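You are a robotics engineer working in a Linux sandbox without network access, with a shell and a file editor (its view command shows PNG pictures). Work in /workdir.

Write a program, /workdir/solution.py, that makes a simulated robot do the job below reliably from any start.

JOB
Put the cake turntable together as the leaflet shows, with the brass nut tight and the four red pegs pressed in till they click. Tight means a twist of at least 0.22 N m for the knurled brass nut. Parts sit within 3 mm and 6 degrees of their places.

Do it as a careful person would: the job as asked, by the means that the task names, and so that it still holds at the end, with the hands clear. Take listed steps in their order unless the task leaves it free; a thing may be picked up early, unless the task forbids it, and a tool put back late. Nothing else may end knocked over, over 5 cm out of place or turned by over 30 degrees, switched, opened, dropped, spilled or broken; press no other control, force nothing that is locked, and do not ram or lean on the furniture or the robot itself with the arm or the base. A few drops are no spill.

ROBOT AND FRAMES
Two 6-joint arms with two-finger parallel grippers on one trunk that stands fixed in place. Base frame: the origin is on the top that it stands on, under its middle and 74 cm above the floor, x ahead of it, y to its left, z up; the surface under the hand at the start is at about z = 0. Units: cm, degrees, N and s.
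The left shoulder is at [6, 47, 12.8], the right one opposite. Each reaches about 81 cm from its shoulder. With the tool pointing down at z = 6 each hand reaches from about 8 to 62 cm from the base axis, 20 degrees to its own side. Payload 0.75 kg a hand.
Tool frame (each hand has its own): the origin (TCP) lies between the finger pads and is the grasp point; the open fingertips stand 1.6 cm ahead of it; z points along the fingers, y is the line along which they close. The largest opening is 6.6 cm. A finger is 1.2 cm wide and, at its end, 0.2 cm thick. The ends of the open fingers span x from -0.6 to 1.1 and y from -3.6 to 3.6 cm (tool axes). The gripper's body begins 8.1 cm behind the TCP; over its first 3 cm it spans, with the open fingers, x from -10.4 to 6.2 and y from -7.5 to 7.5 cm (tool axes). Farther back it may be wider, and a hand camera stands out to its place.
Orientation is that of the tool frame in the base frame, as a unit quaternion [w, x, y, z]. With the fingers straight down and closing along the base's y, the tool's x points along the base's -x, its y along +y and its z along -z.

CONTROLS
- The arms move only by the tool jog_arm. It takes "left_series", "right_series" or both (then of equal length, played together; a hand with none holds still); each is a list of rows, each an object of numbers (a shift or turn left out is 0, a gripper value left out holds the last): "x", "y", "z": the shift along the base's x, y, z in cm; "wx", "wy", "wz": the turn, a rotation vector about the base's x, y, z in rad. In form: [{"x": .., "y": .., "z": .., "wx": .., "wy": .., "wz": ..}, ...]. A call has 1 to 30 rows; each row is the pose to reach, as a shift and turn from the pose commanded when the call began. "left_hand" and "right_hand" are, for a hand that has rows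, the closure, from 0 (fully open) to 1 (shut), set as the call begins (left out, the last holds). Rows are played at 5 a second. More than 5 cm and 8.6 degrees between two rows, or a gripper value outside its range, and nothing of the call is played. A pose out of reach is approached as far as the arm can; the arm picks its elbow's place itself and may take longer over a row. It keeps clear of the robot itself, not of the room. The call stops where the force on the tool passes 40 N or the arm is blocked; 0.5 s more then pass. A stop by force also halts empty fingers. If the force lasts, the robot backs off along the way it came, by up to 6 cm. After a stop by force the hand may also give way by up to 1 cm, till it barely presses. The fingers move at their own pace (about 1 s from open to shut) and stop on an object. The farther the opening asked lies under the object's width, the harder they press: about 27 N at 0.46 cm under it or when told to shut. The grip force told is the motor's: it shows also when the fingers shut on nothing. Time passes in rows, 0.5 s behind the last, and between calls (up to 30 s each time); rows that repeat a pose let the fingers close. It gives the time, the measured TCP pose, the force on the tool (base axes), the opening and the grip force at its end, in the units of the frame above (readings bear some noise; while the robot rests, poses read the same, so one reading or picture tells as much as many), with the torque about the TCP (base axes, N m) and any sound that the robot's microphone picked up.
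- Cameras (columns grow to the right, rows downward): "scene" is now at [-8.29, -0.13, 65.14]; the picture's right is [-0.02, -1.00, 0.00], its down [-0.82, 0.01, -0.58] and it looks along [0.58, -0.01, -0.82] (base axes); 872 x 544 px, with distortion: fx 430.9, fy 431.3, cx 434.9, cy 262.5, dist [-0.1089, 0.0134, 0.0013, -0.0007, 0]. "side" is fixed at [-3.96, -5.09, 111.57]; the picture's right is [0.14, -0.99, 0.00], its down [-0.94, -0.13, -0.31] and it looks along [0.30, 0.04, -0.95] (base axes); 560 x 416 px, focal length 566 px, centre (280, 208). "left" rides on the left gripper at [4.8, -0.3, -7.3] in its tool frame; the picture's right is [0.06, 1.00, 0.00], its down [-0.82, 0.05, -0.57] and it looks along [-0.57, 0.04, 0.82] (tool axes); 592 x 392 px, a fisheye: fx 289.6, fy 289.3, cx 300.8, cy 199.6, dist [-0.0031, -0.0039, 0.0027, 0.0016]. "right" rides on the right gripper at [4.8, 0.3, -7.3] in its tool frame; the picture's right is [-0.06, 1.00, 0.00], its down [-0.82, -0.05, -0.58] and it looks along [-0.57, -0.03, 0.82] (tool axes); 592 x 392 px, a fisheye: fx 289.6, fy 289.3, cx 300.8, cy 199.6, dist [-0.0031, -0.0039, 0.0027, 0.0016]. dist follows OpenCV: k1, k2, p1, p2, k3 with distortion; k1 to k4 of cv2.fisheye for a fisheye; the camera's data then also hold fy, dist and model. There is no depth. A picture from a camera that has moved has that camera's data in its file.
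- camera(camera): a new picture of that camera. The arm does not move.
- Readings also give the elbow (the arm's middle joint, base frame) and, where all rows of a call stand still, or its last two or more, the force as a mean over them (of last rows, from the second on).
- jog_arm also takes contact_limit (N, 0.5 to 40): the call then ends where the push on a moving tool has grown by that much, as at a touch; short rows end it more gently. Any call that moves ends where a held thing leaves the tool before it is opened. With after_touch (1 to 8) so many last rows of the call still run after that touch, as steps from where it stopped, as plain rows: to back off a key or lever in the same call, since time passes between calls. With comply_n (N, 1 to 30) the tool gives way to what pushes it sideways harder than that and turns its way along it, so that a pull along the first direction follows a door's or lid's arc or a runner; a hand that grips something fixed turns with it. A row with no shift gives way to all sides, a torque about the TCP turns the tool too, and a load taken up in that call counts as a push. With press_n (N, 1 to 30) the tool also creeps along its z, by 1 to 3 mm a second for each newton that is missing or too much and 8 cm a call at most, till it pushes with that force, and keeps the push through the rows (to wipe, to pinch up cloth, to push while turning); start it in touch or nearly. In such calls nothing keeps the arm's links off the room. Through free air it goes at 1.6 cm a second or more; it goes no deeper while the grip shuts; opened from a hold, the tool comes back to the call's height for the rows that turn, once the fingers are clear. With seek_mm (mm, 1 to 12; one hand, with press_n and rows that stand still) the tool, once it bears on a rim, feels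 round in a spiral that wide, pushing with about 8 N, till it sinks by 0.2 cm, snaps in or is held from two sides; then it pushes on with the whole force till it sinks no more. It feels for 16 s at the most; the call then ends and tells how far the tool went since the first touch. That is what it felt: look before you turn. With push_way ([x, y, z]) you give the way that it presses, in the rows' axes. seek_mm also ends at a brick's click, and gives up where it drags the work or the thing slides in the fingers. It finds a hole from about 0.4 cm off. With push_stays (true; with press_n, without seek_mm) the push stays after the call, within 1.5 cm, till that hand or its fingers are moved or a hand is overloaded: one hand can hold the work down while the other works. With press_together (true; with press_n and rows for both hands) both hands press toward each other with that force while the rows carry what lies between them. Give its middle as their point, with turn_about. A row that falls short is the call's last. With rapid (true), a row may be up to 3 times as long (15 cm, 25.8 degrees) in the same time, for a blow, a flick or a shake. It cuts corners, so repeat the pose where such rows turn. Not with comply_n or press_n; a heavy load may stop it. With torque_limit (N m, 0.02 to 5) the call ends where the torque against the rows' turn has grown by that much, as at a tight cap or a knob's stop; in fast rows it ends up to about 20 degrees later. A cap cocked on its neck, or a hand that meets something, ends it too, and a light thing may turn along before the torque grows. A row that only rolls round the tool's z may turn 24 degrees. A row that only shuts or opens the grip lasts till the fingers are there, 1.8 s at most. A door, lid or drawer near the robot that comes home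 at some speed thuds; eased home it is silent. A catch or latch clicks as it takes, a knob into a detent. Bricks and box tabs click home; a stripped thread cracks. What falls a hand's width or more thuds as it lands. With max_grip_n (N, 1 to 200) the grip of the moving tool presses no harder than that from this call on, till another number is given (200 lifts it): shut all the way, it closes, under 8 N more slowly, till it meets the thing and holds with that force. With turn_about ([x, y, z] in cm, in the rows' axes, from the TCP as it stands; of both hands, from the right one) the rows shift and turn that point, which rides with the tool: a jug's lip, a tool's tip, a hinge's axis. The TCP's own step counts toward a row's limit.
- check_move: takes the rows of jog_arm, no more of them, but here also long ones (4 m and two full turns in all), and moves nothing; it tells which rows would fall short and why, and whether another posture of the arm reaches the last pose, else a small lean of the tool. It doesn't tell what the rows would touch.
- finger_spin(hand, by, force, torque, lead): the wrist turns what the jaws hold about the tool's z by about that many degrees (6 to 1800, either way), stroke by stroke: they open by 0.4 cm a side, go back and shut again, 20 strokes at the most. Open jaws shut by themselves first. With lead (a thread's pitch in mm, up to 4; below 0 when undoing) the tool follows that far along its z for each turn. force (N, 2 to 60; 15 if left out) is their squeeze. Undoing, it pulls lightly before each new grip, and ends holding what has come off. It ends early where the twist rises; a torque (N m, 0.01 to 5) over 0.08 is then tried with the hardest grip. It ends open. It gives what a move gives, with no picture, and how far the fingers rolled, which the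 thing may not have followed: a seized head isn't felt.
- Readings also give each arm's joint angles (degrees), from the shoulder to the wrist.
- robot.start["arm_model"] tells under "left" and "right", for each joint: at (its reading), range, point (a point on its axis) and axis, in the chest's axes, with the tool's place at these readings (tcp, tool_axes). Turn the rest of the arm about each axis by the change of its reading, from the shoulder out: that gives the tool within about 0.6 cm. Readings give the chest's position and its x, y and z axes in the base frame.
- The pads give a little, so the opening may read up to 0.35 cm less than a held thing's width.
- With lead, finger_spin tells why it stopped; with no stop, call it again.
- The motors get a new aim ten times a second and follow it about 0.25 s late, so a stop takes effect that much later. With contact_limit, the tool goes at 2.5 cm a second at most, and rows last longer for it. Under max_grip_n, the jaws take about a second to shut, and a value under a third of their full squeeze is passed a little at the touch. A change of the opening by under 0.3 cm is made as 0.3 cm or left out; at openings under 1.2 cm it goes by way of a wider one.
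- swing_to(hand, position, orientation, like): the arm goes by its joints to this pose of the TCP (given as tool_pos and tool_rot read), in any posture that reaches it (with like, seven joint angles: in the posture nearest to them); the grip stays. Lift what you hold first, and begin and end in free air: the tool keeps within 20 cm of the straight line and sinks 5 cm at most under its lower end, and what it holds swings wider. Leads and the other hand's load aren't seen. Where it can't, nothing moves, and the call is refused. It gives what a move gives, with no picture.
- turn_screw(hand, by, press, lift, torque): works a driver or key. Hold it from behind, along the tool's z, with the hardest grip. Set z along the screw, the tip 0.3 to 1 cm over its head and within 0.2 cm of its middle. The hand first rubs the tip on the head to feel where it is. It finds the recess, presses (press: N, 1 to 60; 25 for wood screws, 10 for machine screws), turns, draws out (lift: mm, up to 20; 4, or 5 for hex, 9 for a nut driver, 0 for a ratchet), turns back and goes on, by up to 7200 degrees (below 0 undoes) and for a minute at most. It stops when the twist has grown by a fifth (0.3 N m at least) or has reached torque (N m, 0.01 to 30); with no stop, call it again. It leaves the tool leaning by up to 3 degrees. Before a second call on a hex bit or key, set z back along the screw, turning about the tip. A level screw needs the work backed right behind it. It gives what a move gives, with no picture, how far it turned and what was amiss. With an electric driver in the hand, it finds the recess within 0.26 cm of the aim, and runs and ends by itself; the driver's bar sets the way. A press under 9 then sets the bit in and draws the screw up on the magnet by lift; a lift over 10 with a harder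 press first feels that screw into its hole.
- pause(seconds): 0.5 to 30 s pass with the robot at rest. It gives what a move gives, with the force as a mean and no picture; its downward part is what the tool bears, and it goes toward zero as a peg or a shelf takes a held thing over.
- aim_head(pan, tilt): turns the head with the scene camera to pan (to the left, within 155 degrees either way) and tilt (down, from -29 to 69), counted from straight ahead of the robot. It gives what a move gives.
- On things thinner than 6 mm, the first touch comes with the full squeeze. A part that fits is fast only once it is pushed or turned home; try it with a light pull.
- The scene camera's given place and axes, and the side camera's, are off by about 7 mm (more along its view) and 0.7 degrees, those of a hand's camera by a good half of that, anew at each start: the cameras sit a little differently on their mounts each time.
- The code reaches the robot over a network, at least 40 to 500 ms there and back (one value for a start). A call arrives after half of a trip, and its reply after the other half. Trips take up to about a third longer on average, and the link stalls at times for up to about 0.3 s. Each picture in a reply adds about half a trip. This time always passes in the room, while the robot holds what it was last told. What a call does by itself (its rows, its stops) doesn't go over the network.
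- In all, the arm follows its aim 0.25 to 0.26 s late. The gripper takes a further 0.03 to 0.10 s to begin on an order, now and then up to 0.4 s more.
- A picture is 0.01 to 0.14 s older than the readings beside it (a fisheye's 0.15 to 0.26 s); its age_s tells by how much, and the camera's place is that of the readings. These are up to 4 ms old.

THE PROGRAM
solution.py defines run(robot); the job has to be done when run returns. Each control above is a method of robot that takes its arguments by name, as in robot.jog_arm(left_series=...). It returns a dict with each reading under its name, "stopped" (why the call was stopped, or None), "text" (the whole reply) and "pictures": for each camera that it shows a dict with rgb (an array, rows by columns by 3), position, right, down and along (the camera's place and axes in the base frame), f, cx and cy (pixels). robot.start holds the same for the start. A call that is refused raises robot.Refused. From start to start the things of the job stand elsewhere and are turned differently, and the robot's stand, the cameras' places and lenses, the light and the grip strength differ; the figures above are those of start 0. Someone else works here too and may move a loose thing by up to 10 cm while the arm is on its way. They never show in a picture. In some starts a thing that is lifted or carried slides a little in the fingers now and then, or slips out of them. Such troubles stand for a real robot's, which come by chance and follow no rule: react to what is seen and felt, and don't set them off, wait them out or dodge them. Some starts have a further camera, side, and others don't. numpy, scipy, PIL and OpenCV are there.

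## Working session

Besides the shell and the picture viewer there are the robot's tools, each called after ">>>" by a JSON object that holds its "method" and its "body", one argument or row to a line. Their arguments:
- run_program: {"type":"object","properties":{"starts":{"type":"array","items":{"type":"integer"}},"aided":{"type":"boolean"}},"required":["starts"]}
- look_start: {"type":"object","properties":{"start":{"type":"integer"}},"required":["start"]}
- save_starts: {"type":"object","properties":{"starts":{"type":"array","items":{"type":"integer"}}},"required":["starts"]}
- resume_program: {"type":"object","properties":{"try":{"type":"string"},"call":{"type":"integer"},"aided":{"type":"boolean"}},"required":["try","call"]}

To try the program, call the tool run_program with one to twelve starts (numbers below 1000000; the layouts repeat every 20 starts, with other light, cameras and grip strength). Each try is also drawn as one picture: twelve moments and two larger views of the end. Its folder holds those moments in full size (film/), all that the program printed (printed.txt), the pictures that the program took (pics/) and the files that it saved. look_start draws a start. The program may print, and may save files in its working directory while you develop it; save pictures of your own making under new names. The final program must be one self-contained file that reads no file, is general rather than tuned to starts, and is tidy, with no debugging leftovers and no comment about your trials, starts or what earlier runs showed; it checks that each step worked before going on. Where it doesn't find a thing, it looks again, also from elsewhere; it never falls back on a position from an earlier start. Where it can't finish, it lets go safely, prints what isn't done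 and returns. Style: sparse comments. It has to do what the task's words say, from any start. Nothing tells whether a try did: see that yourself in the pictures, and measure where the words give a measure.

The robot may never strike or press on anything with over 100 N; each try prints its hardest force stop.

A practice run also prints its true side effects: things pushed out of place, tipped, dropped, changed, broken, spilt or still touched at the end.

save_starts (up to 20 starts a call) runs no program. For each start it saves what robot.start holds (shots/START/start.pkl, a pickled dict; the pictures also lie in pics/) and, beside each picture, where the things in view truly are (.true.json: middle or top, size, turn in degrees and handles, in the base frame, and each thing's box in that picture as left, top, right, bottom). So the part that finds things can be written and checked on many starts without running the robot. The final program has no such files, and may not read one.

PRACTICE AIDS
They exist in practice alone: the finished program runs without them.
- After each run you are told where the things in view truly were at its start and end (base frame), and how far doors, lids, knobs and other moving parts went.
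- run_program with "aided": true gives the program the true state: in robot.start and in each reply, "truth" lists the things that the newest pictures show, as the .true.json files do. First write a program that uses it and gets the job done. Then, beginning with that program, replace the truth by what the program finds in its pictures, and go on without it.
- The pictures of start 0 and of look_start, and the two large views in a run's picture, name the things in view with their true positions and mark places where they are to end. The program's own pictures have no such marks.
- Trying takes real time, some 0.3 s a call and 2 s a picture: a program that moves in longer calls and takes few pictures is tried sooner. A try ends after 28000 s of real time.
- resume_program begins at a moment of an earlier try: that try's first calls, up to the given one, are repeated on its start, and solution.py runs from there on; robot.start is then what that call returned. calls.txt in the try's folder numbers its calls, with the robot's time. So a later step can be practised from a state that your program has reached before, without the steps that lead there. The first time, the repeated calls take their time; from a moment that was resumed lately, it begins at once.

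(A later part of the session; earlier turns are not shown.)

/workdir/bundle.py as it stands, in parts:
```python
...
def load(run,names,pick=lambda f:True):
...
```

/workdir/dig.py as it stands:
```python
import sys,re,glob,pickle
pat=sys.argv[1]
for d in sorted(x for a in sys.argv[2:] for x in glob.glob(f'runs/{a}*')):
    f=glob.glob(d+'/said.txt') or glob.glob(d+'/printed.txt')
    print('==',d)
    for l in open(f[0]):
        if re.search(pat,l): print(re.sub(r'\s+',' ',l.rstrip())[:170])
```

>>> {"method": "run_program", "body": {
  "starts": [23,24,25,26,27,30,31,32,33,34,36,38],
  "aided": true
}}

```text
start 23: the program ran to its end; ended at 486 s after 322 calls; force stops 0; side effects: tt spindle is still touched; picture: runs/023_start23/film.png
truly, at the start (base frame, cm): turntable base middle [37.2, 3.0, 5.7], turned -90.0 degrees; roller middle [20.0, -4.0, 3.5], turned 0.0 degrees; roller middle [20.0, -8.7, 3.5], turned 0.0 degrees; roller middle [20.0, -13.4, 3.5], turned 0.0 degrees; roller middle [20.0, -18.1, 3.5], turned 0.0 degrees; roller middle [20.0, -22.8, 3.5], turned 0.0 degrees; roller middle [20.0, -27.5, 3.5], turned 0.0 degrees; roller middle [20.0, -32.2, 3.5], turned 0.0 degrees; roller middle [20.0, -36.9, 3.5], turned 0.0 degrees; roller cover middle [37.4, -27.0, 2.1], turned -80.0 degrees; steel spindle middle [19.2, 17.8, 3.7], turned -90.0 degrees; turntable platter middle [36.4, 33.0, 2.7], turned -90.0 degrees; knurled brass nut middle [20.4, 8.5, 2.0], turned -90.0 degrees; stop peg middle [19.2, 36.2, 3.4], turned -90.0 degrees; stop peg middle [19.2, 31.6, 3.4], turned -90.0 degrees; stop peg middle [19.2, 27.0, 3.4], turned -90.0 degrees
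truly, at the end (base frame, cm): turntable base middle [37.2, 3.1, 5.7], turned -90.0 degrees; roller middle [44.4, 3.0, 7.1], turned 0.0 degrees; roller middle [42.4, 8.2, 7.1], turned 45.0 degrees; roller middle [37.2, 10.5, 7.1], turned 90.0 degrees; roller middle [32.1, 8.2, 7.1], turned -45.0 degrees; roller middle [42.3, -2.1, 7.1], turned -45.0 degrees; roller middle [29.8, 3.1, 7.1], turned 0.0 degrees; roller middle [37.1, -4.2, 7.1], turned -90.0 degrees; roller middle [32.0, -2.1, 7.1], turned 45.0 degrees; roller cover middle [37.2, 3.0, 8.1], turned -47.0 degrees; steel spindle middle [37.4, 2.9, 13.3], turned -85.0 degrees; turntable platter middle [36.4, 33.0, 2.7], turned -90.0 degrees; knurled brass nut middle [37.2, 3.1, 9.4], turned -101.0 degrees; stop peg middle [19.2, 36.2, 3.4], turned -90.0 degrees; stop peg middle [19.2, 31.6, 3.4], turned -90.0 degrees; stop peg middle [19.2, 27.0, 3.4], turned -90.0 degrees
[217] NOT SEATED
[321] TROUBLE the spindle did not go in
in checkpoint
    _pk.dump(st,open(f's{_SPY[0].n:04d}_{name}.pkl','wb'));say('=====',name)
    ~~~~~~~~^^^^^^^^^^^^^^^^^^^^^^^^^^^^^^^^^^^^^^^^^^^^^^
_pickle.PicklingError: Can't pickle <class '<run_path>.Part'>: import of module '<run_path>' failed

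start 24: the program ran to its end; ended at 573 s after 375 calls; force stops 0; side effects: tt platter is still touched; picture: runs/023_start24/film.png
truly, at the start (base frame, cm): turntable base middle [41.7, 2.1, 5.7], turned -91.0 degrees; roller middle [24.4, -4.7, 3.5], turned -1.0 degrees; roller middle [24.3, -9.4, 3.5], turned -1.0 degrees; roller middle [24.3, -14.1, 3.5], turned -1.0 degrees; roller middle [24.2, -18.8, 3.5], turned -1.0 degrees; roller middle [24.2, -23.5, 3.5], turned -1.0 degrees; roller middle [24.1, -28.2, 3.5], turned -1.0 degrees; roller middle [24.0, -32.9, 3.5], turned -1.0 degrees; roller middle [24.0, -37.6, 3.5], turned -1.0 degrees; roller cover middle [41.5, -27.9, 2.1], turned -81.0 degrees; steel spindle middle [23.9, 17.1, 3.7], turned -91.0 degrees; turntable platter middle [41.2, 32.1, 2.7], turned -91.0 degrees; knurled brass nut middle [24.9, 7.8, 2.0], turned -91.0 degrees; stop peg middle [24.1, 35.5, 3.4], turned -91.0 degrees; stop peg middle [24.0, 30.9, 3.4], turned -91.0 degrees; stop peg middle [24.0, 26.3, 3.4], turned -91.0 degrees
truly, at the end (base frame, cm): turntable base middle [39.7, 5.7, 5.7], turned -79.0 degrees; roller middle [46.9, 7.2, 7.1], turned 12.0 degrees; roller middle [43.7, 11.9, 7.1], turned 57.0 degrees; roller middle [38.1, 13.0, 7.1], turned 101.0 degrees; roller middle [33.7, 9.8, 7.1], turned -34.0 degrees; roller middle [45.6, 1.7, 7.1], turned -34.0 degrees; roller middle [32.6, 4.4, 7.1], turned 11.0 degrees; roller middle [41.1, -1.5, 7.1], turned -78.0 degrees; roller middle [35.5, -0.4, 7.1], turned 56.0 degrees; roller cover middle [39.7, 5.8, 8.1], turned -33.0 degrees; steel spindle middle [39.7, 5.7, 9.3], turned -95.0 degrees; turntable platter middle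 [40.1, 6.2, 13.5], turned -76.0 degrees; knurled brass nut middle [39.7, 5.7, 9.4], turned -118.0 degrees; stop peg middle [24.1, 35.5, 3.4], turned -91.0 degrees; stop peg middle [24.0, 30.9, 3.4], turned -91.0 degrees; stop peg middle [24.0, 26.3, 3.4], turned -91.0 degrees
[233] NOT SEATED
[374] TROUBLE the platter did not go in
in checkpoint
    _pk.dump(st,open(f's{_SPY[0].n:04d}_{name}.pkl','wb'));say('=====',name)
    ~~~~~~~~^^^^^^^^^^^^^^^^^^^^^^^^^^^^^^^^^^^^^^^^^^^^^^
_pickle.PicklingError: Can't pickle <class '<run_path>.Part'>: import of module '<run_path>' failed

start 25: the program ran to its end; ended at 573 s after 397 calls; force stops 0; side effects: tt platter is still touched; picture: runs/023_start25/film.png
truly, at the start (base frame, cm): turntable base middle [42.2, 3.0, 5.7], turned -90.0 degrees; roller middle [25.0, -4.0, 3.5], turned 0.0 degrees; roller middle [25.0, -8.7, 3.5], turned 0.0 degrees; roller middle [25.0, -13.4, 3.5], turned 0.0 degrees; roller middle [25.0, -18.1, 3.5], turned 0.0 degrees; roller middle [25.0, -22.8, 3.5], turned 0.0 degrees; roller middle [25.0, -27.5, 3.5], turned 0.0 degrees; roller middle [25.0, -32.2, 3.5], turned 0.0 degrees; roller middle [25.0, -36.9, 3.5], turned 0.0 degrees; roller cover middle [42.4, -27.0, 2.1], turned -80.0 degrees; steel spindle middle [24.2, 17.8, 3.7], turned -90.0 degrees; turntable platter middle [41.4, 33.0, 2.7], turned -90.0 degrees; knurled brass nut middle [25.4, 8.5, 2.0], turned -90.0 degrees; stop peg middle [24.2, 36.2, 3.4], turned -90.0 degrees; stop peg middle [24.2, 31.6, 3.4], turned -90.0 degrees; stop peg middle [24.2, 27.0, 3.4], turned -90.0 degrees
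truly, at the end (base frame, cm): turntable base middle [40.5, 5.7, 5.7], turned -81.0 degrees; roller middle [47.6, 6.8, 7.1], turned 10.0 degrees; roller middle [44.7, 11.6, 7.1], turned 55.0 degrees; roller middle [39.3, 13.0, 7.1], turned 99.0 degrees; roller middle [34.6, 9.9, 7.1], turned -36.0 degrees; roller middle [46.6, 1.4, 7.1], turned -35.0 degrees; roller middle [33.4, 4.5, 7.1], turned 9.0 degrees; roller middle [41.8, -1.5, 7.1], turned -81.0 degrees; roller middle [36.2, -0.3, 7.1], turned 54.0 degrees; roller cover middle [40.6, 5.7, 8.1], turned -37.0 degrees; steel spindle middle [40.5, 5.7, 9.3], turned -93.0 degrees; turntable platter middle [40.6, 6.0, 13.3], turned -82.0 degrees; knurled brass nut middle [40.5, 5.7, 9.4], turned -118.0 degrees; stop peg middle [24.2, 36.2, 3.4], turned -90.0 degrees; stop peg middle [24.2, 31.6, 3.4], turned -90.0 degrees; stop peg middle [24.2, 27.0, 3.4], turned -90.0 degrees
[248] NOT SEATED
[358] NOT SEATED
[396] TROUBLE the platter did not go in
in checkpoint
    _pk.dump(st,open(f's{_SPY[0].n:04d}_{name}.pkl','wb'));say('=====',name)
    ~~~~~~~~^^^^^^^^^^^^^^^^^^^^^^^^^^^^^^^^^^^^^^^^^^^^^^
_pickle.PicklingError: Can't pickle <class '<run_path>.Part'>: import of module '<run_path>' failed

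start 26: the program ran to its end; ended at 306 s after 235 calls; force stops 0; side effects: tt keeper is still touched; picture: runs/023_start26/film.png
truly, at the start (base frame, cm): turntable base middle [37.2, 3.0, 5.7], turned -90.0 degrees; roller middle [20.0, -4.0, 3.5], turned 0.0 degrees; roller middle [20.0, -8.7, 3.5], turned 0.0 degrees; roller middle [20.0, -13.4, 3.5], turned 0.0 degrees; roller middle [20.0, -18.1, 3.5], turned 0.0 degrees; roller middle [20.0, -22.8, 3.5], turned 0.0 degrees; roller middle [20.0, -27.5, 3.5], turned 0.0 degrees; roller middle [20.0, -32.2, 3.5], turned 0.0 degrees; roller middle [20.0, -36.9, 3.5], turned 0.0 degrees; roller cover middle [37.4, -27.0, 2.1], turned -80.0 degrees; steel spindle middle [19.2, 17.8, 3.7], turned -90.0 degrees; turntable platter middle [36.4, 33.0, 2.7], turned -90.0 degrees; knurled brass nut middle [20.4, 8.5, 2.0], turned -90.0 degrees; stop peg middle [19.2, 36.2, 3.4], turned -90.0 degrees; stop peg middle [19.2, 31.6, 3.4], turned -90.0 degrees; stop peg middle [19.2, 27.0, 3.4], turned -90.0 degrees
truly, at the end (base frame, cm): turntable base middle [37.2, 3.0, 5.7], turned -90.0 degrees; roller middle [42.4, 8.1, 7.1], turned 45.0 degrees; roller middle [37.2, 10.4, 7.1], turned 90.0 degrees; roller middle [44.6, 3.0, 7.1], turned 1.0 degrees; roller middle [32.1, 8.1, 7.1], turned -45.0 degrees; roller middle [42.4, -2.2, 7.1], turned -45.0 degrees; roller middle [29.8, 3.0, 7.1], turned 0.0 degrees; roller middle [37.2, -4.4, 7.1], turned -90.0 degrees; roller middle [31.9, -2.2, 7.1], turned 45.0 degrees; roller cover middle [28.2, -44.3, 22.6], turned -111.0 degrees; steel spindle middle [19.2, 17.8, 3.7], turned -90.0 degrees; turntable platter middle [36.4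, 33.0, 2.7], turned -90.0 degrees; knurled brass nut middle [20.4, 8.5, 2.0], turned -90.0 degrees; stop peg middle [19.2, 36.2, 3.4], turned -90.0 degrees; stop peg middle [19.2, 31.6, 3.4], turned -90.0 degrees; stop peg middle [19.2, 27.0, 3.4], turned -90.0 degrees
[231] TROUBLE the cover did not go in
[232] LOST cover 4.75
^^^
  File "solution.py", line 1216, in insert
    self.withdraw(arm, depth)
    ~~~~~~~~~~~~~^^^^^^^^^^^^
  File "solution.py", line 1221, in withdraw
    raise Failed(f'the {arm.part.name} did not go in')
<run_path>.Failed: the cover did not go in

start 27: the program ran to its end; ended at 166 s after 122 calls; force stops 0; side effects: none; picture: runs/023_start27/film.png
truly, at the start (base frame, cm): turntable base middle [42.2, 3.0, 5.7], turned -90.0 degrees; roller middle [25.0, -4.0, 3.5], turned 0.0 degrees; roller middle [25.0, -8.7, 3.5], turned 0.0 degrees; roller middle [25.0, -13.4, 3.5], turned 0.0 degrees; roller middle [25.0, -18.1, 3.5], turned 0.0 degrees; roller middle [25.0, -22.8, 3.5], turned 0.0 degrees; roller middle [25.0, -27.5, 3.5], turned 0.0 degrees; roller middle [25.0, -32.2, 3.5], turned 0.0 degrees; roller middle [25.0, -36.9, 3.5], turned 0.0 degrees; roller cover middle [42.4, -27.0, 2.1], turned -80.0 degrees; steel spindle middle [24.2, 17.8, 3.7], turned -90.0 degrees; turntable platter middle [41.4, 33.0, 2.7], turned -90.0 degrees; knurled brass nut middle [25.4, 8.5, 2.0], turned -90.0 degrees; stop peg middle [24.2, 36.2, 3.4], turned -90.0 degrees; stop peg middle [24.2, 31.6, 3.4], turned -90.0 degrees; stop peg middle [24.2, 27.0, 3.4], turned -90.0 degrees
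truly, at the end (base frame, cm): turntable base middle [40.0, 6.5, 5.7], turned -75.0 degrees; roller middle [47.1, 8.3, 7.1], turned 15.0 degrees; roller middle [43.6, 12.8, 7.1], turned 60.0 degrees; roller middle [38.2, 13.6, 7.1], turned 105.0 degrees; roller middle [46.4, 2.8, 7.1], turned -30.0 degrees; roller middle [25.0, -22.8, 3.5], turned 0.0 degrees; roller middle [25.0, -27.5, 3.5], turned 0.0 degrees; roller middle [25.0, -32.2, 3.5], turned 0.0 degrees; roller middle [25.0, -36.9, 3.5], turned 0.0 degrees; roller cover middle [42.4, -27.0, 2.1], turned -80.0 degrees; steel spindle middle [24.2, 17.8, 3.7], turned -90.0 degrees; turntable platter middle [41.4, 33.0, 2.7], turned -90.0 degrees; knurled brass nut middle [25.4, 8.5, 2.0], turned -90.0 degrees; stop peg middle [24.2, 36.2, 3.4], turned -90.0 degrees; stop peg middle [24.2, 31.6, 3.4], turned -90.0 degrees; stop peg middle [24.2, 27.0, 3.4], turned -90.0 degrees
.pick_roller(arm)
    ~~~~~~~~~~~~~~~~^^^^^
  File "solution.py", line 1239, in pick_roller
    heading, lean = self.roller_grasp(arm, self.where(arm, 'rack') @ rack_slot(slot))
    ^^^^^^^^^^^^^
TypeError: cannot unpack non-iterable NoneType object

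start 30: the program ran to its end; ended at 492 s after 314 calls; force stops 0; side effects: tt spindle is still touched; picture: runs/023_start30/film.png
truly, at the start (base frame, cm): turntable base middle [42.2, 3.0, 5.7], turned -90.0 degrees; roller middle [25.0, -4.0, 3.5], turned 0.0 degrees; roller middle [25.0, -8.7, 3.5], turned 0.0 degrees; roller middle [25.0, -13.4, 3.5], turned 0.0 degrees; roller middle [25.0, -18.1, 3.5], turned 0.0 degrees; roller middle [25.0, -22.8, 3.5], turned 0.0 degrees; roller middle [25.0, -27.5, 3.5], turned 0.0 degrees; roller middle [25.0, -32.2, 3.5], turned 0.0 degrees; roller middle [25.0, -36.9, 3.5], turned 0.0 degrees; roller cover middle [42.4, -27.0, 2.1], turned -80.0 degrees; steel spindle middle [24.2, 17.8, 3.7], turned -90.0 degrees; turntable platter middle [41.4, 33.0, 2.7], turned -90.0 degrees; knurled brass nut middle [25.4, 8.5, 2.0], turned -90.0 degrees; stop peg middle [24.2, 36.2, 3.4], turned -90.0 degrees; stop peg middle [24.2, 31.6, 3.4], turned -90.0 degrees; stop peg middle [24.2, 27.0, 3.4], turned -90.0 degrees
truly, at the end (base frame, cm): turntable base middle [40.1, 6.4, 5.7], turned -79.0 degrees; roller middle [47.2, 7.8, 7.1], turned 12.0 degrees; roller middle [44.1, 12.5, 7.1], turned 56.0 degrees; roller middle [38.6, 13.7, 7.1], turned 101.0 degrees; roller middle [34.0, 10.5, 7.1], turned -34.0 degrees; roller middle [46.2, 2.4, 7.1], turned -34.0 degrees; roller middle [33.0, 5.1, 7.1], turned 11.0 degrees; roller middle [41.5, -0.8, 7.1], turned -79.0 degrees; roller middle [35.9, 0.3, 7.1], turned 56.0 degrees; roller cover middle [40.2, 6.4, 8.1], turned -35.0 degrees; steel spindle middle [40.2, 6.4, 12.9], turned -92.0 degrees; turntable platter middle [41.4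, 33.0, 2.7], turned -90.0 degrees; knurled brass nut middle [40.1, 6.4, 9.4], turned -118.0 degrees; stop peg middle [24.2, 36.2, 3.4], turned -90.0 degrees; stop peg middle [24.2, 31.6, 3.4], turned -90.0 degrees; stop peg middle [24.2, 27.0, 3.4], turned -90.0 degrees
[223] NOT SEATED
[313] TROUBLE the spindle did not go in
in checkpoint
    _pk.dump(st,open(f's{_SPY[0].n:04d}_{name}.pkl','wb'));say('=====',name)
    ~~~~~~~~^^^^^^^^^^^^^^^^^^^^^^^^^^^^^^^^^^^^^^^^^^^^^^
_pickle.PicklingError: Can't pickle <class '<run_path>.Part'>: import of module '<run_path>' failed

start 31: the program ran to its end; ended at 533 s after 403 calls; force stops 0; side effects: tt platter is still touched; picture: runs/023_start31/film.png
truly, at the start (base frame, cm): turntable base middle [42.4, 0.3, 5.7], turned -90.0 degrees; roller middle [25.0, -4.0, 3.5], turned 0.0 degrees; roller middle [25.0, -8.7, 3.5], turned 0.0 degrees; roller middle [25.0, -13.4, 3.5], turned 0.0 degrees; roller middle [25.0, -18.1, 3.5], turned 0.0 degrees; roller middle [25.0, -22.8, 3.5], turned 0.0 degrees; roller middle [25.0, -27.5, 3.5], turned 0.0 degrees; roller middle [25.0, -32.2, 3.5], turned 0.0 degrees; roller middle [25.0, -36.9, 3.5], turned 0.0 degrees; roller cover middle [42.4, -27.0, 2.1], turned -80.0 degrees; steel spindle middle [24.2, 17.8, 3.7], turned -90.0 degrees; turntable platter middle [41.4, 33.0, 2.7], turned -90.0 degrees; knurled brass nut middle [25.4, 8.5, 2.0], turned -90.0 degrees; stop peg middle [24.2, 36.2, 3.4], turned -90.0 degrees; stop peg middle [24.2, 31.6, 3.4], turned -90.0 degrees; stop peg middle [24.2, 27.0, 3.4], turned -90.0 degrees
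truly, at the end (base frame, cm): turntable base middle [39.4, 4.8, 5.7], turned -81.0 degrees; roller middle [46.5, 5.9, 7.1], turned 10.0 degrees; roller middle [43.7, 10.7, 7.1], turned 54.0 degrees; roller middle [38.1, 12.0, 7.1], turned 99.0 degrees; roller middle [33.5, 9.0, 7.1], turned -36.0 degrees; roller middle [45.2, 0.5, 7.1], turned -36.0 degrees; roller middle [32.1, 3.6, 7.1], turned 9.0 degrees; roller middle [40.6, -2.5, 7.1], turned -81.0 degrees; roller middle [35.0, -1.2, 7.1], turned 54.0 degrees; roller cover middle [39.4, 4.8, 8.1], turned -37.0 degrees; steel spindle middle [39.4, 4.8, 9.3], turned -95.0 degrees; turntable platter middle [39.6, 5.4, 13.2], turned -82.0 degrees; knurled brass nut middle [39.4, 4.8, 9.4], turned -118.0 degrees; stop peg middle [24.2, 36.2, 3.4], turned -90.0 degrees; stop peg middle [24.2, 31.6, 3.4], turned -90.0 degrees; stop peg middle [24.2, 27.0, 3.4], turned -90.0 degrees
[259] NOT SEATED
[402] TROUBLE the platter did not go in
in checkpoint
    _pk.dump(st,open(f's{_SPY[0].n:04d}_{name}.pkl','wb'));say('=====',name)
    ~~~~~~~~^^^^^^^^^^^^^^^^^^^^^^^^^^^^^^^^^^^^^^^^^^^^^^
_pickle.PicklingError: Can't pickle <class '<run_path>.Part'>: import of module '<run_path>' failed

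start 32: the program ran to its end; ended at 576 s after 381 calls; force stops 0; side effects: tt platter is still touched; picture: runs/023_start32/film.png
truly, at the start (base frame, cm): turntable base middle [40.7, 2.4, 5.7], turned -91.0 degrees; roller middle [23.3, -4.3, 3.5], turned -1.0 degrees; roller middle [23.2, -9.0, 3.5], turned -1.0 degrees; roller middle [23.1, -13.7, 3.5], turned -1.0 degrees; roller middle [23.0, -18.3, 3.5], turned -1.0 degrees; roller middle [22.9, -23.0, 3.5], turned -1.0 degrees; roller middle [22.8, -27.7, 3.5], turned -1.0 degrees; roller middle [22.7, -32.4, 3.5], turned -1.0 degrees; roller middle [22.6, -37.1, 3.5], turned -1.0 degrees; roller cover middle [40.2, -27.6, 2.1], turned -81.0 degrees; steel spindle middle [23.0, 17.6, 3.7], turned -91.0 degrees; turntable platter middle [40.6, 32.4, 2.7], turned -91.0 degrees; knurled brass nut middle [24.0, 8.3, 2.0], turned -91.0 degrees; stop peg middle [23.4, 36.0, 3.4], turned -91.0 degrees; stop peg middle [23.3, 31.4, 3.4], turned -91.0 degrees; stop peg middle [23.2, 26.8, 3.4], turned -91.0 degrees
truly, at the end (base frame, cm): turntable base middle [39.2, 4.5, 5.7], turned -87.0 degrees; roller middle [46.4, 4.8, 7.1], turned 3.0 degrees; roller middle [44.1, 9.9, 7.1], turned 48.0 degrees; roller middle [38.8, 11.7, 7.1], turned 92.0 degrees; roller middle [33.8, 9.4, 7.1], turned -42.0 degrees; roller middle [44.6, -0.5, 7.1], turned -42.0 degrees; roller middle [31.9, 4.1, 7.1], turned 3.0 degrees; roller middle [39.5, -2.9, 7.1], turned -87.0 degrees; roller middle [34.3, -0.9, 7.1], turned 48.0 degrees; roller cover middle [39.1, 4.5, 8.1], turned -44.0 degrees; steel spindle middle [39.2, 4.4, 9.3], turned -93.0 degrees; turntable platter middle [39.6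, 4.9, 13.6], turned -85.0 degrees; knurled brass nut middle [39.2, 4.5, 9.4], turned -104.0 degrees; stop peg middle [23.4, 36.0, 3.4], turned -91.0 degrees; stop peg middle [23.3, 31.4, 3.4], turned -91.0 degrees; stop peg middle [23.2, 26.8, 3.4], turned -91.0 degrees
[239] NOT SEATED
[380] TROUBLE the platter did not go in
in checkpoint
    _pk.dump(st,open(f's{_SPY[0].n:04d}_{name}.pkl','wb'));say('=====',name)
    ~~~~~~~~^^^^^^^^^^^^^^^^^^^^^^^^^^^^^^^^^^^^^^^^^^^^^^
_pickle.PicklingError: Can't pickle <class '<run_path>.Part'>: import of module '<run_path>' failed

start 33: the program ran to its end; ended at 521 s after 374 calls; force stops 0; side effects: tt platter is still touched; picture: runs/023_start33/film.png
truly, at the start (base frame, cm): turntable base middle [40.5, 2.7, 5.7], turned -90.0 degrees; roller middle [23.3, -4.4, 3.5], turned 0.0 degrees; roller middle [23.3, -9.1, 3.5], turned 0.0 degrees; roller middle [23.3, -13.8, 3.5], turned 0.0 degrees; roller middle [23.3, -18.5, 3.5], turned 0.0 degrees; roller middle [23.3, -23.2, 3.5], turned 0.0 degrees; roller middle [23.3, -27.9, 3.5], turned 0.0 degrees; roller middle [23.4, -32.6, 3.5], turned 0.0 degrees; roller middle [23.4, -37.3, 3.5], turned 0.0 degrees; roller cover middle [40.7, -27.3, 2.1], turned -80.0 degrees; steel spindle middle [22.4, 17.5, 3.7], turned -90.0 degrees; turntable platter middle [39.6, 32.7, 2.7], turned -90.0 degrees; knurled brass nut middle [23.6, 8.2, 2.0], turned -90.0 degrees; stop peg middle [22.3, 35.9, 3.4], turned -90.0 degrees; stop peg middle [22.4, 31.3, 3.4], turned -90.0 degrees; stop peg middle [22.4, 26.7, 3.4], turned -90.0 degrees
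truly, at the end (base frame, cm): turntable base middle [39.6, 4.6, 5.7], turned -83.0 degrees; roller middle [46.8, 5.4, 7.1], turned 7.0 degrees; roller middle [44.1, 10.3, 7.1], turned 51.0 degrees; roller middle [38.8, 11.8, 7.1], turned 97.0 degrees; roller middle [33.9, 9.1, 7.1], turned -39.0 degrees; roller middle [45.4, 0.0, 7.1], turned -38.0 degrees; roller middle [32.3, 3.7, 7.1], turned 6.0 degrees; roller middle [40.4, -2.8, 7.1], turned -83.0 degrees; roller middle [35.0, -1.2, 7.1], turned 52.0 degrees; roller cover middle [39.6, 4.5, 8.1], turned -38.0 degrees; steel spindle middle [39.6, 4.5, 9.3], turned -92.0 degrees; turntable platter middle [39.9, 5.1, 12.9], turned -85.0 degrees; knurled brass nut middle [39.6, 4.6, 9.4], turned -118.0 degrees; stop peg middle [22.3, 35.9, 3.4], turned -90.0 degrees; stop peg middle [22.3, 31.3, 3.4], turned -90.0 degrees; stop peg middle [22.4, 26.7, 3.4], turned -90.0 degrees
[242] NOT SEATED
[373] TROUBLE the platter did not go in
in checkpoint
    _pk.dump(st,open(f's{_SPY[0].n:04d}_{name}.pkl','wb'));say('=====',name)
    ~~~~~~~~^^^^^^^^^^^^^^^^^^^^^^^^^^^^^^^^^^^^^^^^^^^^^^
_pickle.PicklingError: Can't pickle <class '<run_path>.Part'>: import of module '<run_path>' failed

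start 34: the program ran to its end; ended at 548 s after 377 calls; force stops 0; side effects: tt platter is still touched; picture: runs/023_start34/film.png
truly, at the start (base frame, cm): turntable base middle [41.8, 2.6, 5.7], turned -91.0 degrees; roller middle [24.5, -4.2, 3.5], turned -1.0 degrees; roller middle [24.5, -8.9, 3.5], turned -1.0 degrees; roller middle [24.4, -13.6, 3.5], turned -1.0 degrees; roller middle [24.4, -18.3, 3.5], turned -1.0 degrees; roller middle [24.3, -23.0, 3.5], turned -1.0 degrees; roller middle [24.3, -27.7, 3.5], turned -1.0 degrees; roller middle [24.2, -32.4, 3.5], turned -1.0 degrees; roller middle [24.2, -37.1, 3.5], turned -1.0 degrees; roller cover middle [41.7, -27.4, 2.1], turned -81.0 degrees; steel spindle middle [24.0, 17.6, 3.7], turned -91.0 degrees; turntable platter middle [41.4, 32.6, 2.7], turned -91.0 degrees; knurled brass nut middle [25.1, 8.3, 2.0], turned -91.0 degrees; stop peg middle [24.2, 36.0, 3.4], turned -91.0 degrees; stop peg middle [24.1, 31.4, 3.4], turned -91.0 degrees; stop peg middle [24.1, 26.8, 3.4], turned -91.0 degrees
truly, at the end (base frame, cm): turntable base middle [40.0, 5.8, 5.7], turned -81.0 degrees; roller middle [47.2, 6.9, 7.1], turned 10.0 degrees; roller middle [44.3, 11.8, 7.1], turned 54.0 degrees; roller middle [38.8, 13.1, 7.1], turned 99.0 degrees; roller middle [34.1, 10.0, 7.1], turned -36.0 degrees; roller middle [45.9, 1.5, 7.1], turned -36.0 degrees; roller middle [32.9, 4.6, 7.1], turned 9.0 degrees; roller middle [41.2, -1.4, 7.1], turned -81.0 degrees; roller middle [35.7, -0.1, 7.1], turned 54.0 degrees; roller cover middle [40.0, 5.8, 8.1], turned -36.0 degrees; steel spindle middle [40.0, 5.8, 9.3], turned -93.0 degrees; turntable platter middle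 [40.2, 6.3, 13.2], turned -78.0 degrees; knurled brass nut middle [40.0, 5.8, 9.4], turned -127.0 degrees; stop peg middle [24.2, 36.1, 3.4], turned -91.0 degrees; stop peg middle [24.1, 31.5, 3.4], turned -91.0 degrees; stop peg middle [24.1, 26.9, 3.4], turned -91.0 degrees
[235] NOT SEATED
[376] TROUBLE the platter did not go in
in checkpoint
    _pk.dump(st,open(f's{_SPY[0].n:04d}_{name}.pkl','wb'));say('=====',name)
    ~~~~~~~~^^^^^^^^^^^^^^^^^^^^^^^^^^^^^^^^^^^^^^^^^^^^^^
_pickle.PicklingError: Can't pickle <class '<run_path>.Part'>: import of module '<run_path>' failed

start 36: the program ran to its end; ended at 515 s after 371 calls; force stops 0; side effects: tt platter is still touched; picture: runs/023_start36/film.png
truly, at the start (base frame, cm): turntable base middle [37.2, 3.0, 5.7], turned -90.0 degrees; roller middle [20.0, -4.0, 3.5], turned 0.0 degrees; roller middle [20.0, -8.7, 3.5], turned 0.0 degrees; roller middle [20.0, -13.4, 3.5], turned 0.0 degrees; roller middle [20.0, -18.1, 3.5], turned 0.0 degrees; roller middle [20.0, -22.8, 3.5], turned 0.0 degrees; roller middle [20.0, -27.5, 3.5], turned 0.0 degrees; roller middle [20.0, -32.2, 3.5], turned 0.0 degrees; roller middle [20.0, -36.9, 3.5], turned 0.0 degrees; roller cover middle [37.4, -27.0, 2.1], turned -80.0 degrees; steel spindle middle [19.2, 17.8, 3.7], turned -90.0 degrees; turntable platter middle [36.4, 33.0, 2.7], turned -90.0 degrees; knurled brass nut middle [20.4, 8.5, 2.0], turned -90.0 degrees; stop peg middle [19.2, 36.2, 3.4], turned -90.0 degrees; stop peg middle [19.2, 31.6, 3.4], turned -90.0 degrees; stop peg middle [19.2, 27.0, 3.4], turned -90.0 degrees
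truly, at the end (base frame, cm): turntable base middle [37.2, 3.0, 5.7], turned -90.0 degrees; roller middle [42.3, 8.2, 7.1], turned 45.0 degrees; roller middle [37.2, 10.3, 7.1], turned 89.0 degrees; roller middle [44.4, 3.0, 7.1], turned 0.0 degrees; roller middle [32.0, 8.3, 7.1], turned -45.0 degrees; roller middle [42.3, -2.1, 7.1], turned -45.0 degrees; roller middle [29.8, 3.1, 7.1], turned 0.0 degrees; roller middle [37.2, -4.3, 7.1], turned -90.0 degrees; roller middle [31.9, -2.1, 7.1], turned 45.0 degrees; roller cover middle [37.2, 3.0, 8.1], turned -46.0 degrees; steel spindle middle [37.2, 3.0, 9.3], turned -87.0 degrees; turntable platter middle [37.5, 3.3, 13.5], turned -87.0 degrees; knurled brass nut middle [37.2, 3.0, 9.4], turned -83.0 degrees; stop peg middle [19.2, 36.2, 3.4], turned -90.0 degrees; stop peg middle [19.2, 31.6, 3.4], turned -90.0 degrees; stop peg middle [19.2, 27.0, 3.4], turned -90.0 degrees
[222] NOT SEATED
[370] TROUBLE the platter did not go in
in checkpoint
    _pk.dump(st,open(f's{_SPY[0].n:04d}_{name}.pkl','wb'));say('=====',name)
    ~~~~~~~~^^^^^^^^^^^^^^^^^^^^^^^^^^^^^^^^^^^^^^^^^^^^^^
_pickle.PicklingError: Can't pickle <class '<run_path>.Part'>: import of module '<run_path>' failed

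start 38: the program ran to its end; ended at 578 s after 386 calls; force stops 0; side effects: tt platter is still touched; picture: runs/023_start38/film.png
truly, at the start (base frame, cm): turntable base middle [37.2, 3.0, 5.7], turned -90.0 degrees; roller middle [20.0, -4.0, 3.5], turned 0.0 degrees; roller middle [20.0, -8.7, 3.5], turned 0.0 degrees; roller middle [20.0, -13.4, 3.5], turned 0.0 degrees; roller middle [20.0, -18.1, 3.5], turned 0.0 degrees; roller middle [20.0, -22.8, 3.5], turned 0.0 degrees; roller middle [20.0, -27.5, 3.5], turned 0.0 degrees; roller middle [20.0, -32.2, 3.5], turned 0.0 degrees; roller middle [20.0, -36.9, 3.5], turned 0.0 degrees; roller cover middle [37.4, -27.0, 2.1], turned -80.0 degrees; steel spindle middle [19.2, 17.8, 3.7], turned -90.0 degrees; turntable platter middle [36.4, 33.0, 2.7], turned -90.0 degrees; knurled brass nut middle [20.4, 8.5, 2.0], turned -90.0 degrees; stop peg middle [19.2, 36.2, 3.4], turned -90.0 degrees; stop peg middle [19.2, 31.6, 3.4], turned -90.0 degrees; stop peg middle [19.2, 27.0, 3.4], turned -90.0 degrees
truly, at the end (base frame, cm): turntable base middle [37.0, 3.1, 5.7], turned -91.0 degrees; roller middle [42.3, 8.2, 7.1], turned 44.0 degrees; roller middle [37.1, 10.5, 7.1], turned 89.0 degrees; roller middle [44.3, 3.0, 7.1], turned -1.0 degrees; roller middle [32.0, 8.3, 7.1], turned -46.0 degrees; roller middle [42.2, -2.2, 7.1], turned -46.0 degrees; roller middle [29.7, 3.2, 7.1], turned -1.0 degrees; roller middle [37.0, -4.3, 7.1], turned -91.0 degrees; roller middle [31.8, -2.0, 7.1], turned 45.0 degrees; roller cover middle [37.0, 3.0, 8.1], turned -47.0 degrees; steel spindle middle [37.0, 3.1, 9.3], turned -83.0 degrees; turntable platter middle [37.3, 3.4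, 13.4], turned -94.0 degrees; knurled brass nut middle [37.0, 3.1, 9.4], turned -103.0 degrees; stop peg middle [19.2, 36.2, 3.4], turned -90.0 degrees; stop peg middle [19.2, 31.6, 3.4], turned -90.0 degrees; stop peg middle [19.2, 27.0, 3.4], turned -90.0 degrees
[237] NOT SEATED
[385] TROUBLE the platter did not go in
in checkpoint
    _pk.dump(st,open(f's{_SPY[0].n:04d}_{name}.pkl','wb'));say('=====',name)
    ~~~~~~~~^^^^^^^^^^^^^^^^^^^^^^^^^^^^^^^^^^^^^^^^^^^^^^
_pickle.PicklingError: Can't pickle <class '<run_path>.Part'>: import of module '<run_path>' failed
```

```bash
cd /workdir; python3 dig.py 'watched.*0\.[78]\d* \[|width platter' 023_start24 023_start33| cut -c1-140; python3 dig.py 'insert|   #(?!.*torque)|watched.* [45]\.\d+ \[|width cover' 023_start26 023_start23 023_start30 | cut -c1-140
```

```text
== runs/023_start24
[349 544s] width platter 0.77 [-0. -0.73 8.43] rv[-81.9 -4.2 -4.8]
[351 549s] watched [-0.46 -0.89 10.13 -3.27 -1.32 -1.05] 129 0.82 0.77 [([39.5, 5.3, 16.6], -79.0, 3)]
[353 551s] watched [-0.24 0.26 5.96 0.1 0.05 0.08] 158 0.82 0.77 [([39.6, 6.5, 12.6], -78.0, 0)]
[356 554s] watched [ 0.07 0.02 5.15 0.38 -0.04 1.3 ] 160 0.86 0.77 [([39.9, 6.3, 11.8], -77.0, 1)]
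[358 556s] watched [-0.03 0. 4.09 -0.19 0.3 1.04] 162 0.88 0.77 [([39.8, 6.2, 10.7], -77.0, 0)]
[360 558s] watched [-0.02 -0. 4.08 -0.56 0.25 1.27] 163 0.9 0.77 [([39.8, 6.2, 10.7], -77.0, 0)]
[362 560s] watched [ 0.04 -0.03 4.09 -1.05 0.32 1.28] 161 0.9 0.77 [([39.9, 6.2, 10.7], -77.0, 1)]
[364 561s] watched [ 0.03 -0.03 4.09 -0.99 0.05 1.25] 161 0.85 0.76 [([39.9, 6.2, 10.7], -77.0, 1)]
[366 563s] watched [ 0.03 -0.02 4.09 -1.2 0.21 1.3 ] 161 0.83 0.77 [([39.9, 6.2, 10.7], -77.0, 1)]
[368 564s] watched [-0.08 0.14 4.11 -1.97 0.32 1.38] 161 0.92 0.77 [([39.8, 6.3, 10.7], -77.0, 2)]
[370 566s] watched [ 0.01 -0. 4.1 -1.87 0.21 1.8 ] 161 0.9 0.76 [([39.8, 6.2, 10.7], -77.0, 2)]
[372 568s] watched [ 0.2 -0.1 4.13 -2.02 -0.14 2.44] 161 0.88 0.77 [([40.0, 6.1, 10.7], -76.0, 2)]
== runs/023_start33
[349 496s] width platter 0.77 [-0. -0.73 8.43] rv[-82. -3. -3.4]
[351 500s] watched [-0.38 -0.48 9.84 -2.53 -0.05 1.51] 127 0.83 0.77 [([39.5, 4.6, 16.3], -82.0, 3)]
[353 502s] watched [ 0.09 0.13 6.27 -0.68 -0.38 -0.31] 156 0.86 0.77 [([39.9, 5.2, 12.8], -84.0, 1)]
[355 504s] watched [ 0.07 0.01 5.22 0.07 0.13 -0.49] 159 0.88 0.77 [([39.9, 5.1, 11.8], -84.0, 0)]
[357 506s] watched [ 0.03 -0.05 4.12 -0.69 0.26 -0.79] 163 0.9 0.77 [([39.8, 5.0, 10.7], -84.0, 1)]
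[359 508s] watched [ 0.02 -0.07 4.12 -1.72 -0.12 -0.91] 162 0.85 0.77 [([39.8, 5.0, 10.7], -85.0, 2)]
[361 510s] watched [ 0.05 -0.07 4.12 -1.76 -0.4 -0.98] 162 0.88 0.77 [([39.9, 5.0, 10.7], -85.0, 2)]
[363 511s] watched [ 0.05 0.02 4.11 -2.07 -0.02 -1.08] 162 0.9 0.77 [([39.8, 5.1, 10.7], -85.0, 2)]
[365 512s] watched [ 0.03 0.06 4.11 -2.26 -0.24 -1.16] 162 0.9 0.77 [([39.8, 5.1, 10.7], -85.0, 2)]
[367 514s] watched [ 0. 0.13 4.11 -2.7 0.16 -0.71] 162 0.86 0.77 [([39.8, 5.2, 10.7], -84.0, 3)]
[369 515s] watched [ 0.02 -0. 4.15 -3.55 -0.37 -1.9 ] 162 0.9 0.77 [([39.8, 5.0, 10.7], -85.0, 4)]
[371 517s] watched [ 0.06 -0.05 4.14 -3.53 -0.95 -1.97] 162 0.88 0.77 [([39.9, 5.0, 10.7], -86.0, 4)]
== runs/023_start23
[196 270s] width cover 5.0 [0.18 0. 0.31] rv[ 15.4 -159. -2.9]
[200 278s] watched [-0.42 0.37 3.3 0.43 1.1 45.28] 192 0.84 5.0 [([37.0, 3.0, 11.2], -45.0, 1)]
[203 281s] watched [-0.15 -0.01 2.86 -0.19 0.85 44.88] 192 0.86 5.0 [([37.2, 2.7, 10.9], -45.0, 1)]
[206 283s] watched [ 0.01 0.19 3.73 -0.35 -0.22 45.17] 193 0.85 5.0 [([37.4, 2.8, 11.8], -45.0, 1)]
[209 286s] watched [-0.03 -0.03 3.24 -0.8 0.14 44.66] 192 0.88 5.0 [([37.4, 2.6, 11.3], -46.0, 2)]
[210 288s] insert 2.43 2.28 [-0.1 -0.22 -2.28] [ 5.5 7.8 11.6]
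 # 211 jog_arm ['the right tool went since the first touch: [-0.33, 0.12, -2.43]', 'stopped in row 2 (right hand): it sank and bears again, 
[211 302s] inserted [ 0.19 -0.39 0.15] [2.4 4.2 1.6]
[212 302s] watched [-0.24 0.54 0.13 0.8 0.11 43.15] 193 0.81 4.92 [([37.2, 3.0, 8.2], -47.0, 1)]
[318 479s] insert 2.43 1.8 [ 0.1 0.11 -1.8 ] [ 0.8 -0.1 2.3]
[319 481s] inserted [ 0.06 -0.03 -0.95] [-6.1 7.3 3.8]
== runs/023_start26
[211 266s] width cover 4.79 [0.24 0. 0.27] rv[ 20.2 -158.1 -3.7]
[215 274s] watched [-0.58 -0.05 3.69 0.57 1.09 39.33] 186 0.84 4.79 [([36.7, 2.6, 11.3], -51.0, 1)]
[218 276s] watched [-0. 0.03 2.72 -1.01 -1.08 44.27] 190 0.83 4.79 [([37.3, 2.8, 10.7], -46.0, 2)]
[221 279s] watched [ 0.02 0.17 3.61 -1.57 -0.86 44.22] 191 0.85 4.79 [([37.4, 2.8, 11.6], -46.0, 2)]
[224 281s] watched [ 0.08 0.13 3.44 -1.87 -0.88 44.26] 190 0.85 4.79 [([37.4, 2.7, 11.4], -46.0, 3)]
[227 283s] watched [ 0.06 0.03 3. -1.83 -0.67 44.78] 190 0.85 4.79 [([37.4, 2.7, 11.0], -45.0, 3)]
[228 285s] insert 2.43 2.37 [-0.35 -0.34 -2.37] [ 4. 6.1 11.2]
 # 229 jog_arm ['the right tool went since the first touch: [-0.47, -0.15, -1.48]', 'stopped in row 2 (right hand): it sank and bears again,
[229 293s] inserted [ 0.11 -0.29 -0.92] [6. 8.6 2.3]
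 self.insert(arm, goal, arm.held[:3, 3], POST)
 File "solution.py", line 1216, in insert
== runs/023_start30
[208 294s] width cover 5.12 [0.17 0. 0.37] rv[ 2.9 -154.9 -0.5]
[212 303s] watched [-0.51 0.15 3.6 0.56 1.05 45.63] 189 0.83 5.12 [([39.8, 6.3, 11.5], -33.0, 1)]
[215 306s] watched [-0.08 0.01 3.46 -0.02 0.09 44.77] 188 0.85 5.12 [([40.2, 6.1, 11.4], -34.0, 1)]
[216 309s] insert 2.43 2.38 [-0.05 -0.18 -2.38] [ 7.4 11.9 6.8]
 # 217 jog_arm ['the right tool went since the first touch: [-0.13, 0.13, -2.52]', 'stopped in row 2 (right hand): it sank and bears again, 
[217 313s] inserted [ 0.08 -0.35 0.15] [6.9 8.8 5.7]
[218 313s] watched [-0.15 0.43 0.06 0.62 0.36 44.79] 186 0.71 5.12 [([40.2, 6.4, 8.1], -34.0, 0)]
[310 482s] insert 2.43 2.46 [-0.07 0.1 -2.46] [ 5.8 -8.5 5. ]
 # 311 jog_arm ['the left tool went since the first touch: [-0.31, 0.26, -0.98]', 'stopped in row 2 (left hand): it sank and bears again, or
[311 487s] inserted [ 0.13 -0.04 -1.47] [-1.7 1.3 0.5]
```

```bash
cd /workdir; python3 - <<'E'
import pickle,numpy as np
L=pickle.load(open('/workdir/runs/023_start24/log.pkl','rb'))
last=None
for l in L:
    r=l['r']
    if 328<l['n']<365 and 'right_tool_pos' in r and (r['right_tool_pos']!=last):
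        print(l['n'],round(r['time']),[k for k in l['kw'] if 'series' in k],r['right_tool_pos'],r['right_joint angles'],r['right_contact_force']);last=r['right_tool_pos']
E
grep -n "right cover" runs/023_start24/said.txt | tail -2
```

```text
329 506 ['left_series'] [28.46, -45.99, 24.58] [4.5, -25.1, 0.0, 111.2, -2.1, 94.3, 5.0] [-0.2, 0.2, -0.8]
337 522 ['right_series'] [33.39, -4.46, 22.76] [57.8, 10.6, 0.0, 80.7, -1.8, 61.2, 0.6] [-5.1, -8.6, -4.3]
339 528 ['left_series'] [33.48, -4.33, 22.89] [57.9, 10.8, 0.0, 80.4, -1.8, 61.1, 0.6] [-4.1, -5.2, -2.1]
340 530 ['left_series'] [33.49, -4.31, 22.92] [57.9, 10.8, 0.0, 80.4, -1.8, 61.1, 0.5] [-3.5, -5.5, -1.6]
342 532 ['left_series'] [33.5, -4.28, 22.93] [57.9, 10.8, 0.0, 80.3, -1.8, 61.1, 0.5] [-3.0, -4.7, -1.9]
344 534 ['left_series'] [33.46, -4.26, 22.91] [57.9, 10.8, 0.0, 80.3, -1.8, 61.1, 0.5] [-2.7, -4.3, -0.4]
347 538 ['left_series'] [33.46, -4.24, 22.92] [57.9, 10.9, 0.0, 80.2, -1.9, 61.1, 0.5] [-2.1, -2.6, 0.0]
348 539 ['left_series'] [33.47, -4.23, 22.92] [57.9, 10.9, 0.0, 80.2, -1.9, 61.1, 0.5] [-2.2, -3.0, -1.2]
349 544 ['left_series'] [33.5, -4.2, 22.93] [57.9, 10.9, 0.0, 80.2, -1.9, 61.0, 0.5] [-1.5, -2.5, -0.5]
350 549 ['left_series'] [33.51, -4.19, 22.91] [57.9, 10.9, 0.0, 80.2, -1.8, 61.0, 0.5] [-1.8, -1.2, -0.7]
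352 551 ['left_series'] [33.52, -4.19, 22.9] [57.9, 11.0, 0.0, 80.1, -1.8, 61.0, 0.5] [-1.1, -2.2, 0.1]
354 552 ['left_series'] [33.52, -4.19, 22.89] [57.9, 11.0, 0.0, 80.1, -1.8, 61.0, 0.5] [-0.8, -1.7, 0.2]
355 554 ['left_series'] [33.52, -4.18, 22.89] [57.9, 11.0, 0.0, 80.1, -1.8, 61.0, 0.5] [-0.8, -0.9, 0.4]
357 556 ['left_series'] [33.52, -4.18, 22.88] [57.9, 11.0, 0.0, 80.1, -1.8, 61.0, 0.5] [-0.1, -0.9, -0.3]
359 558 ['left_series'] [33.54, -4.18, 22.88] [57.9, 11.0, 0.0, 80.1, -1.8, 61.0, 0.5] [-0.8, -1.5, -0.1]
363 561 ['left_series'] [33.54, -4.18, 22.87] [57.9, 11.0, 0.0, 80.1, -1.8, 61.0, 0.5] [0.1, -1.1, -0.6]
187:[217 306s] right cover [ 41.91 -27.28   1.7 ] rv[-0.   0.1 10.1] 160 0.9 [-0.   0.  -0.4  1.9 -1.  -0.7]
263:[338 522s] right cover [39.7   6.46  7.68] rv[ 0.  -0.  12.3] 322 0.89 [-0.   0.  -0.4  1.9 -1.  -0.7]
```

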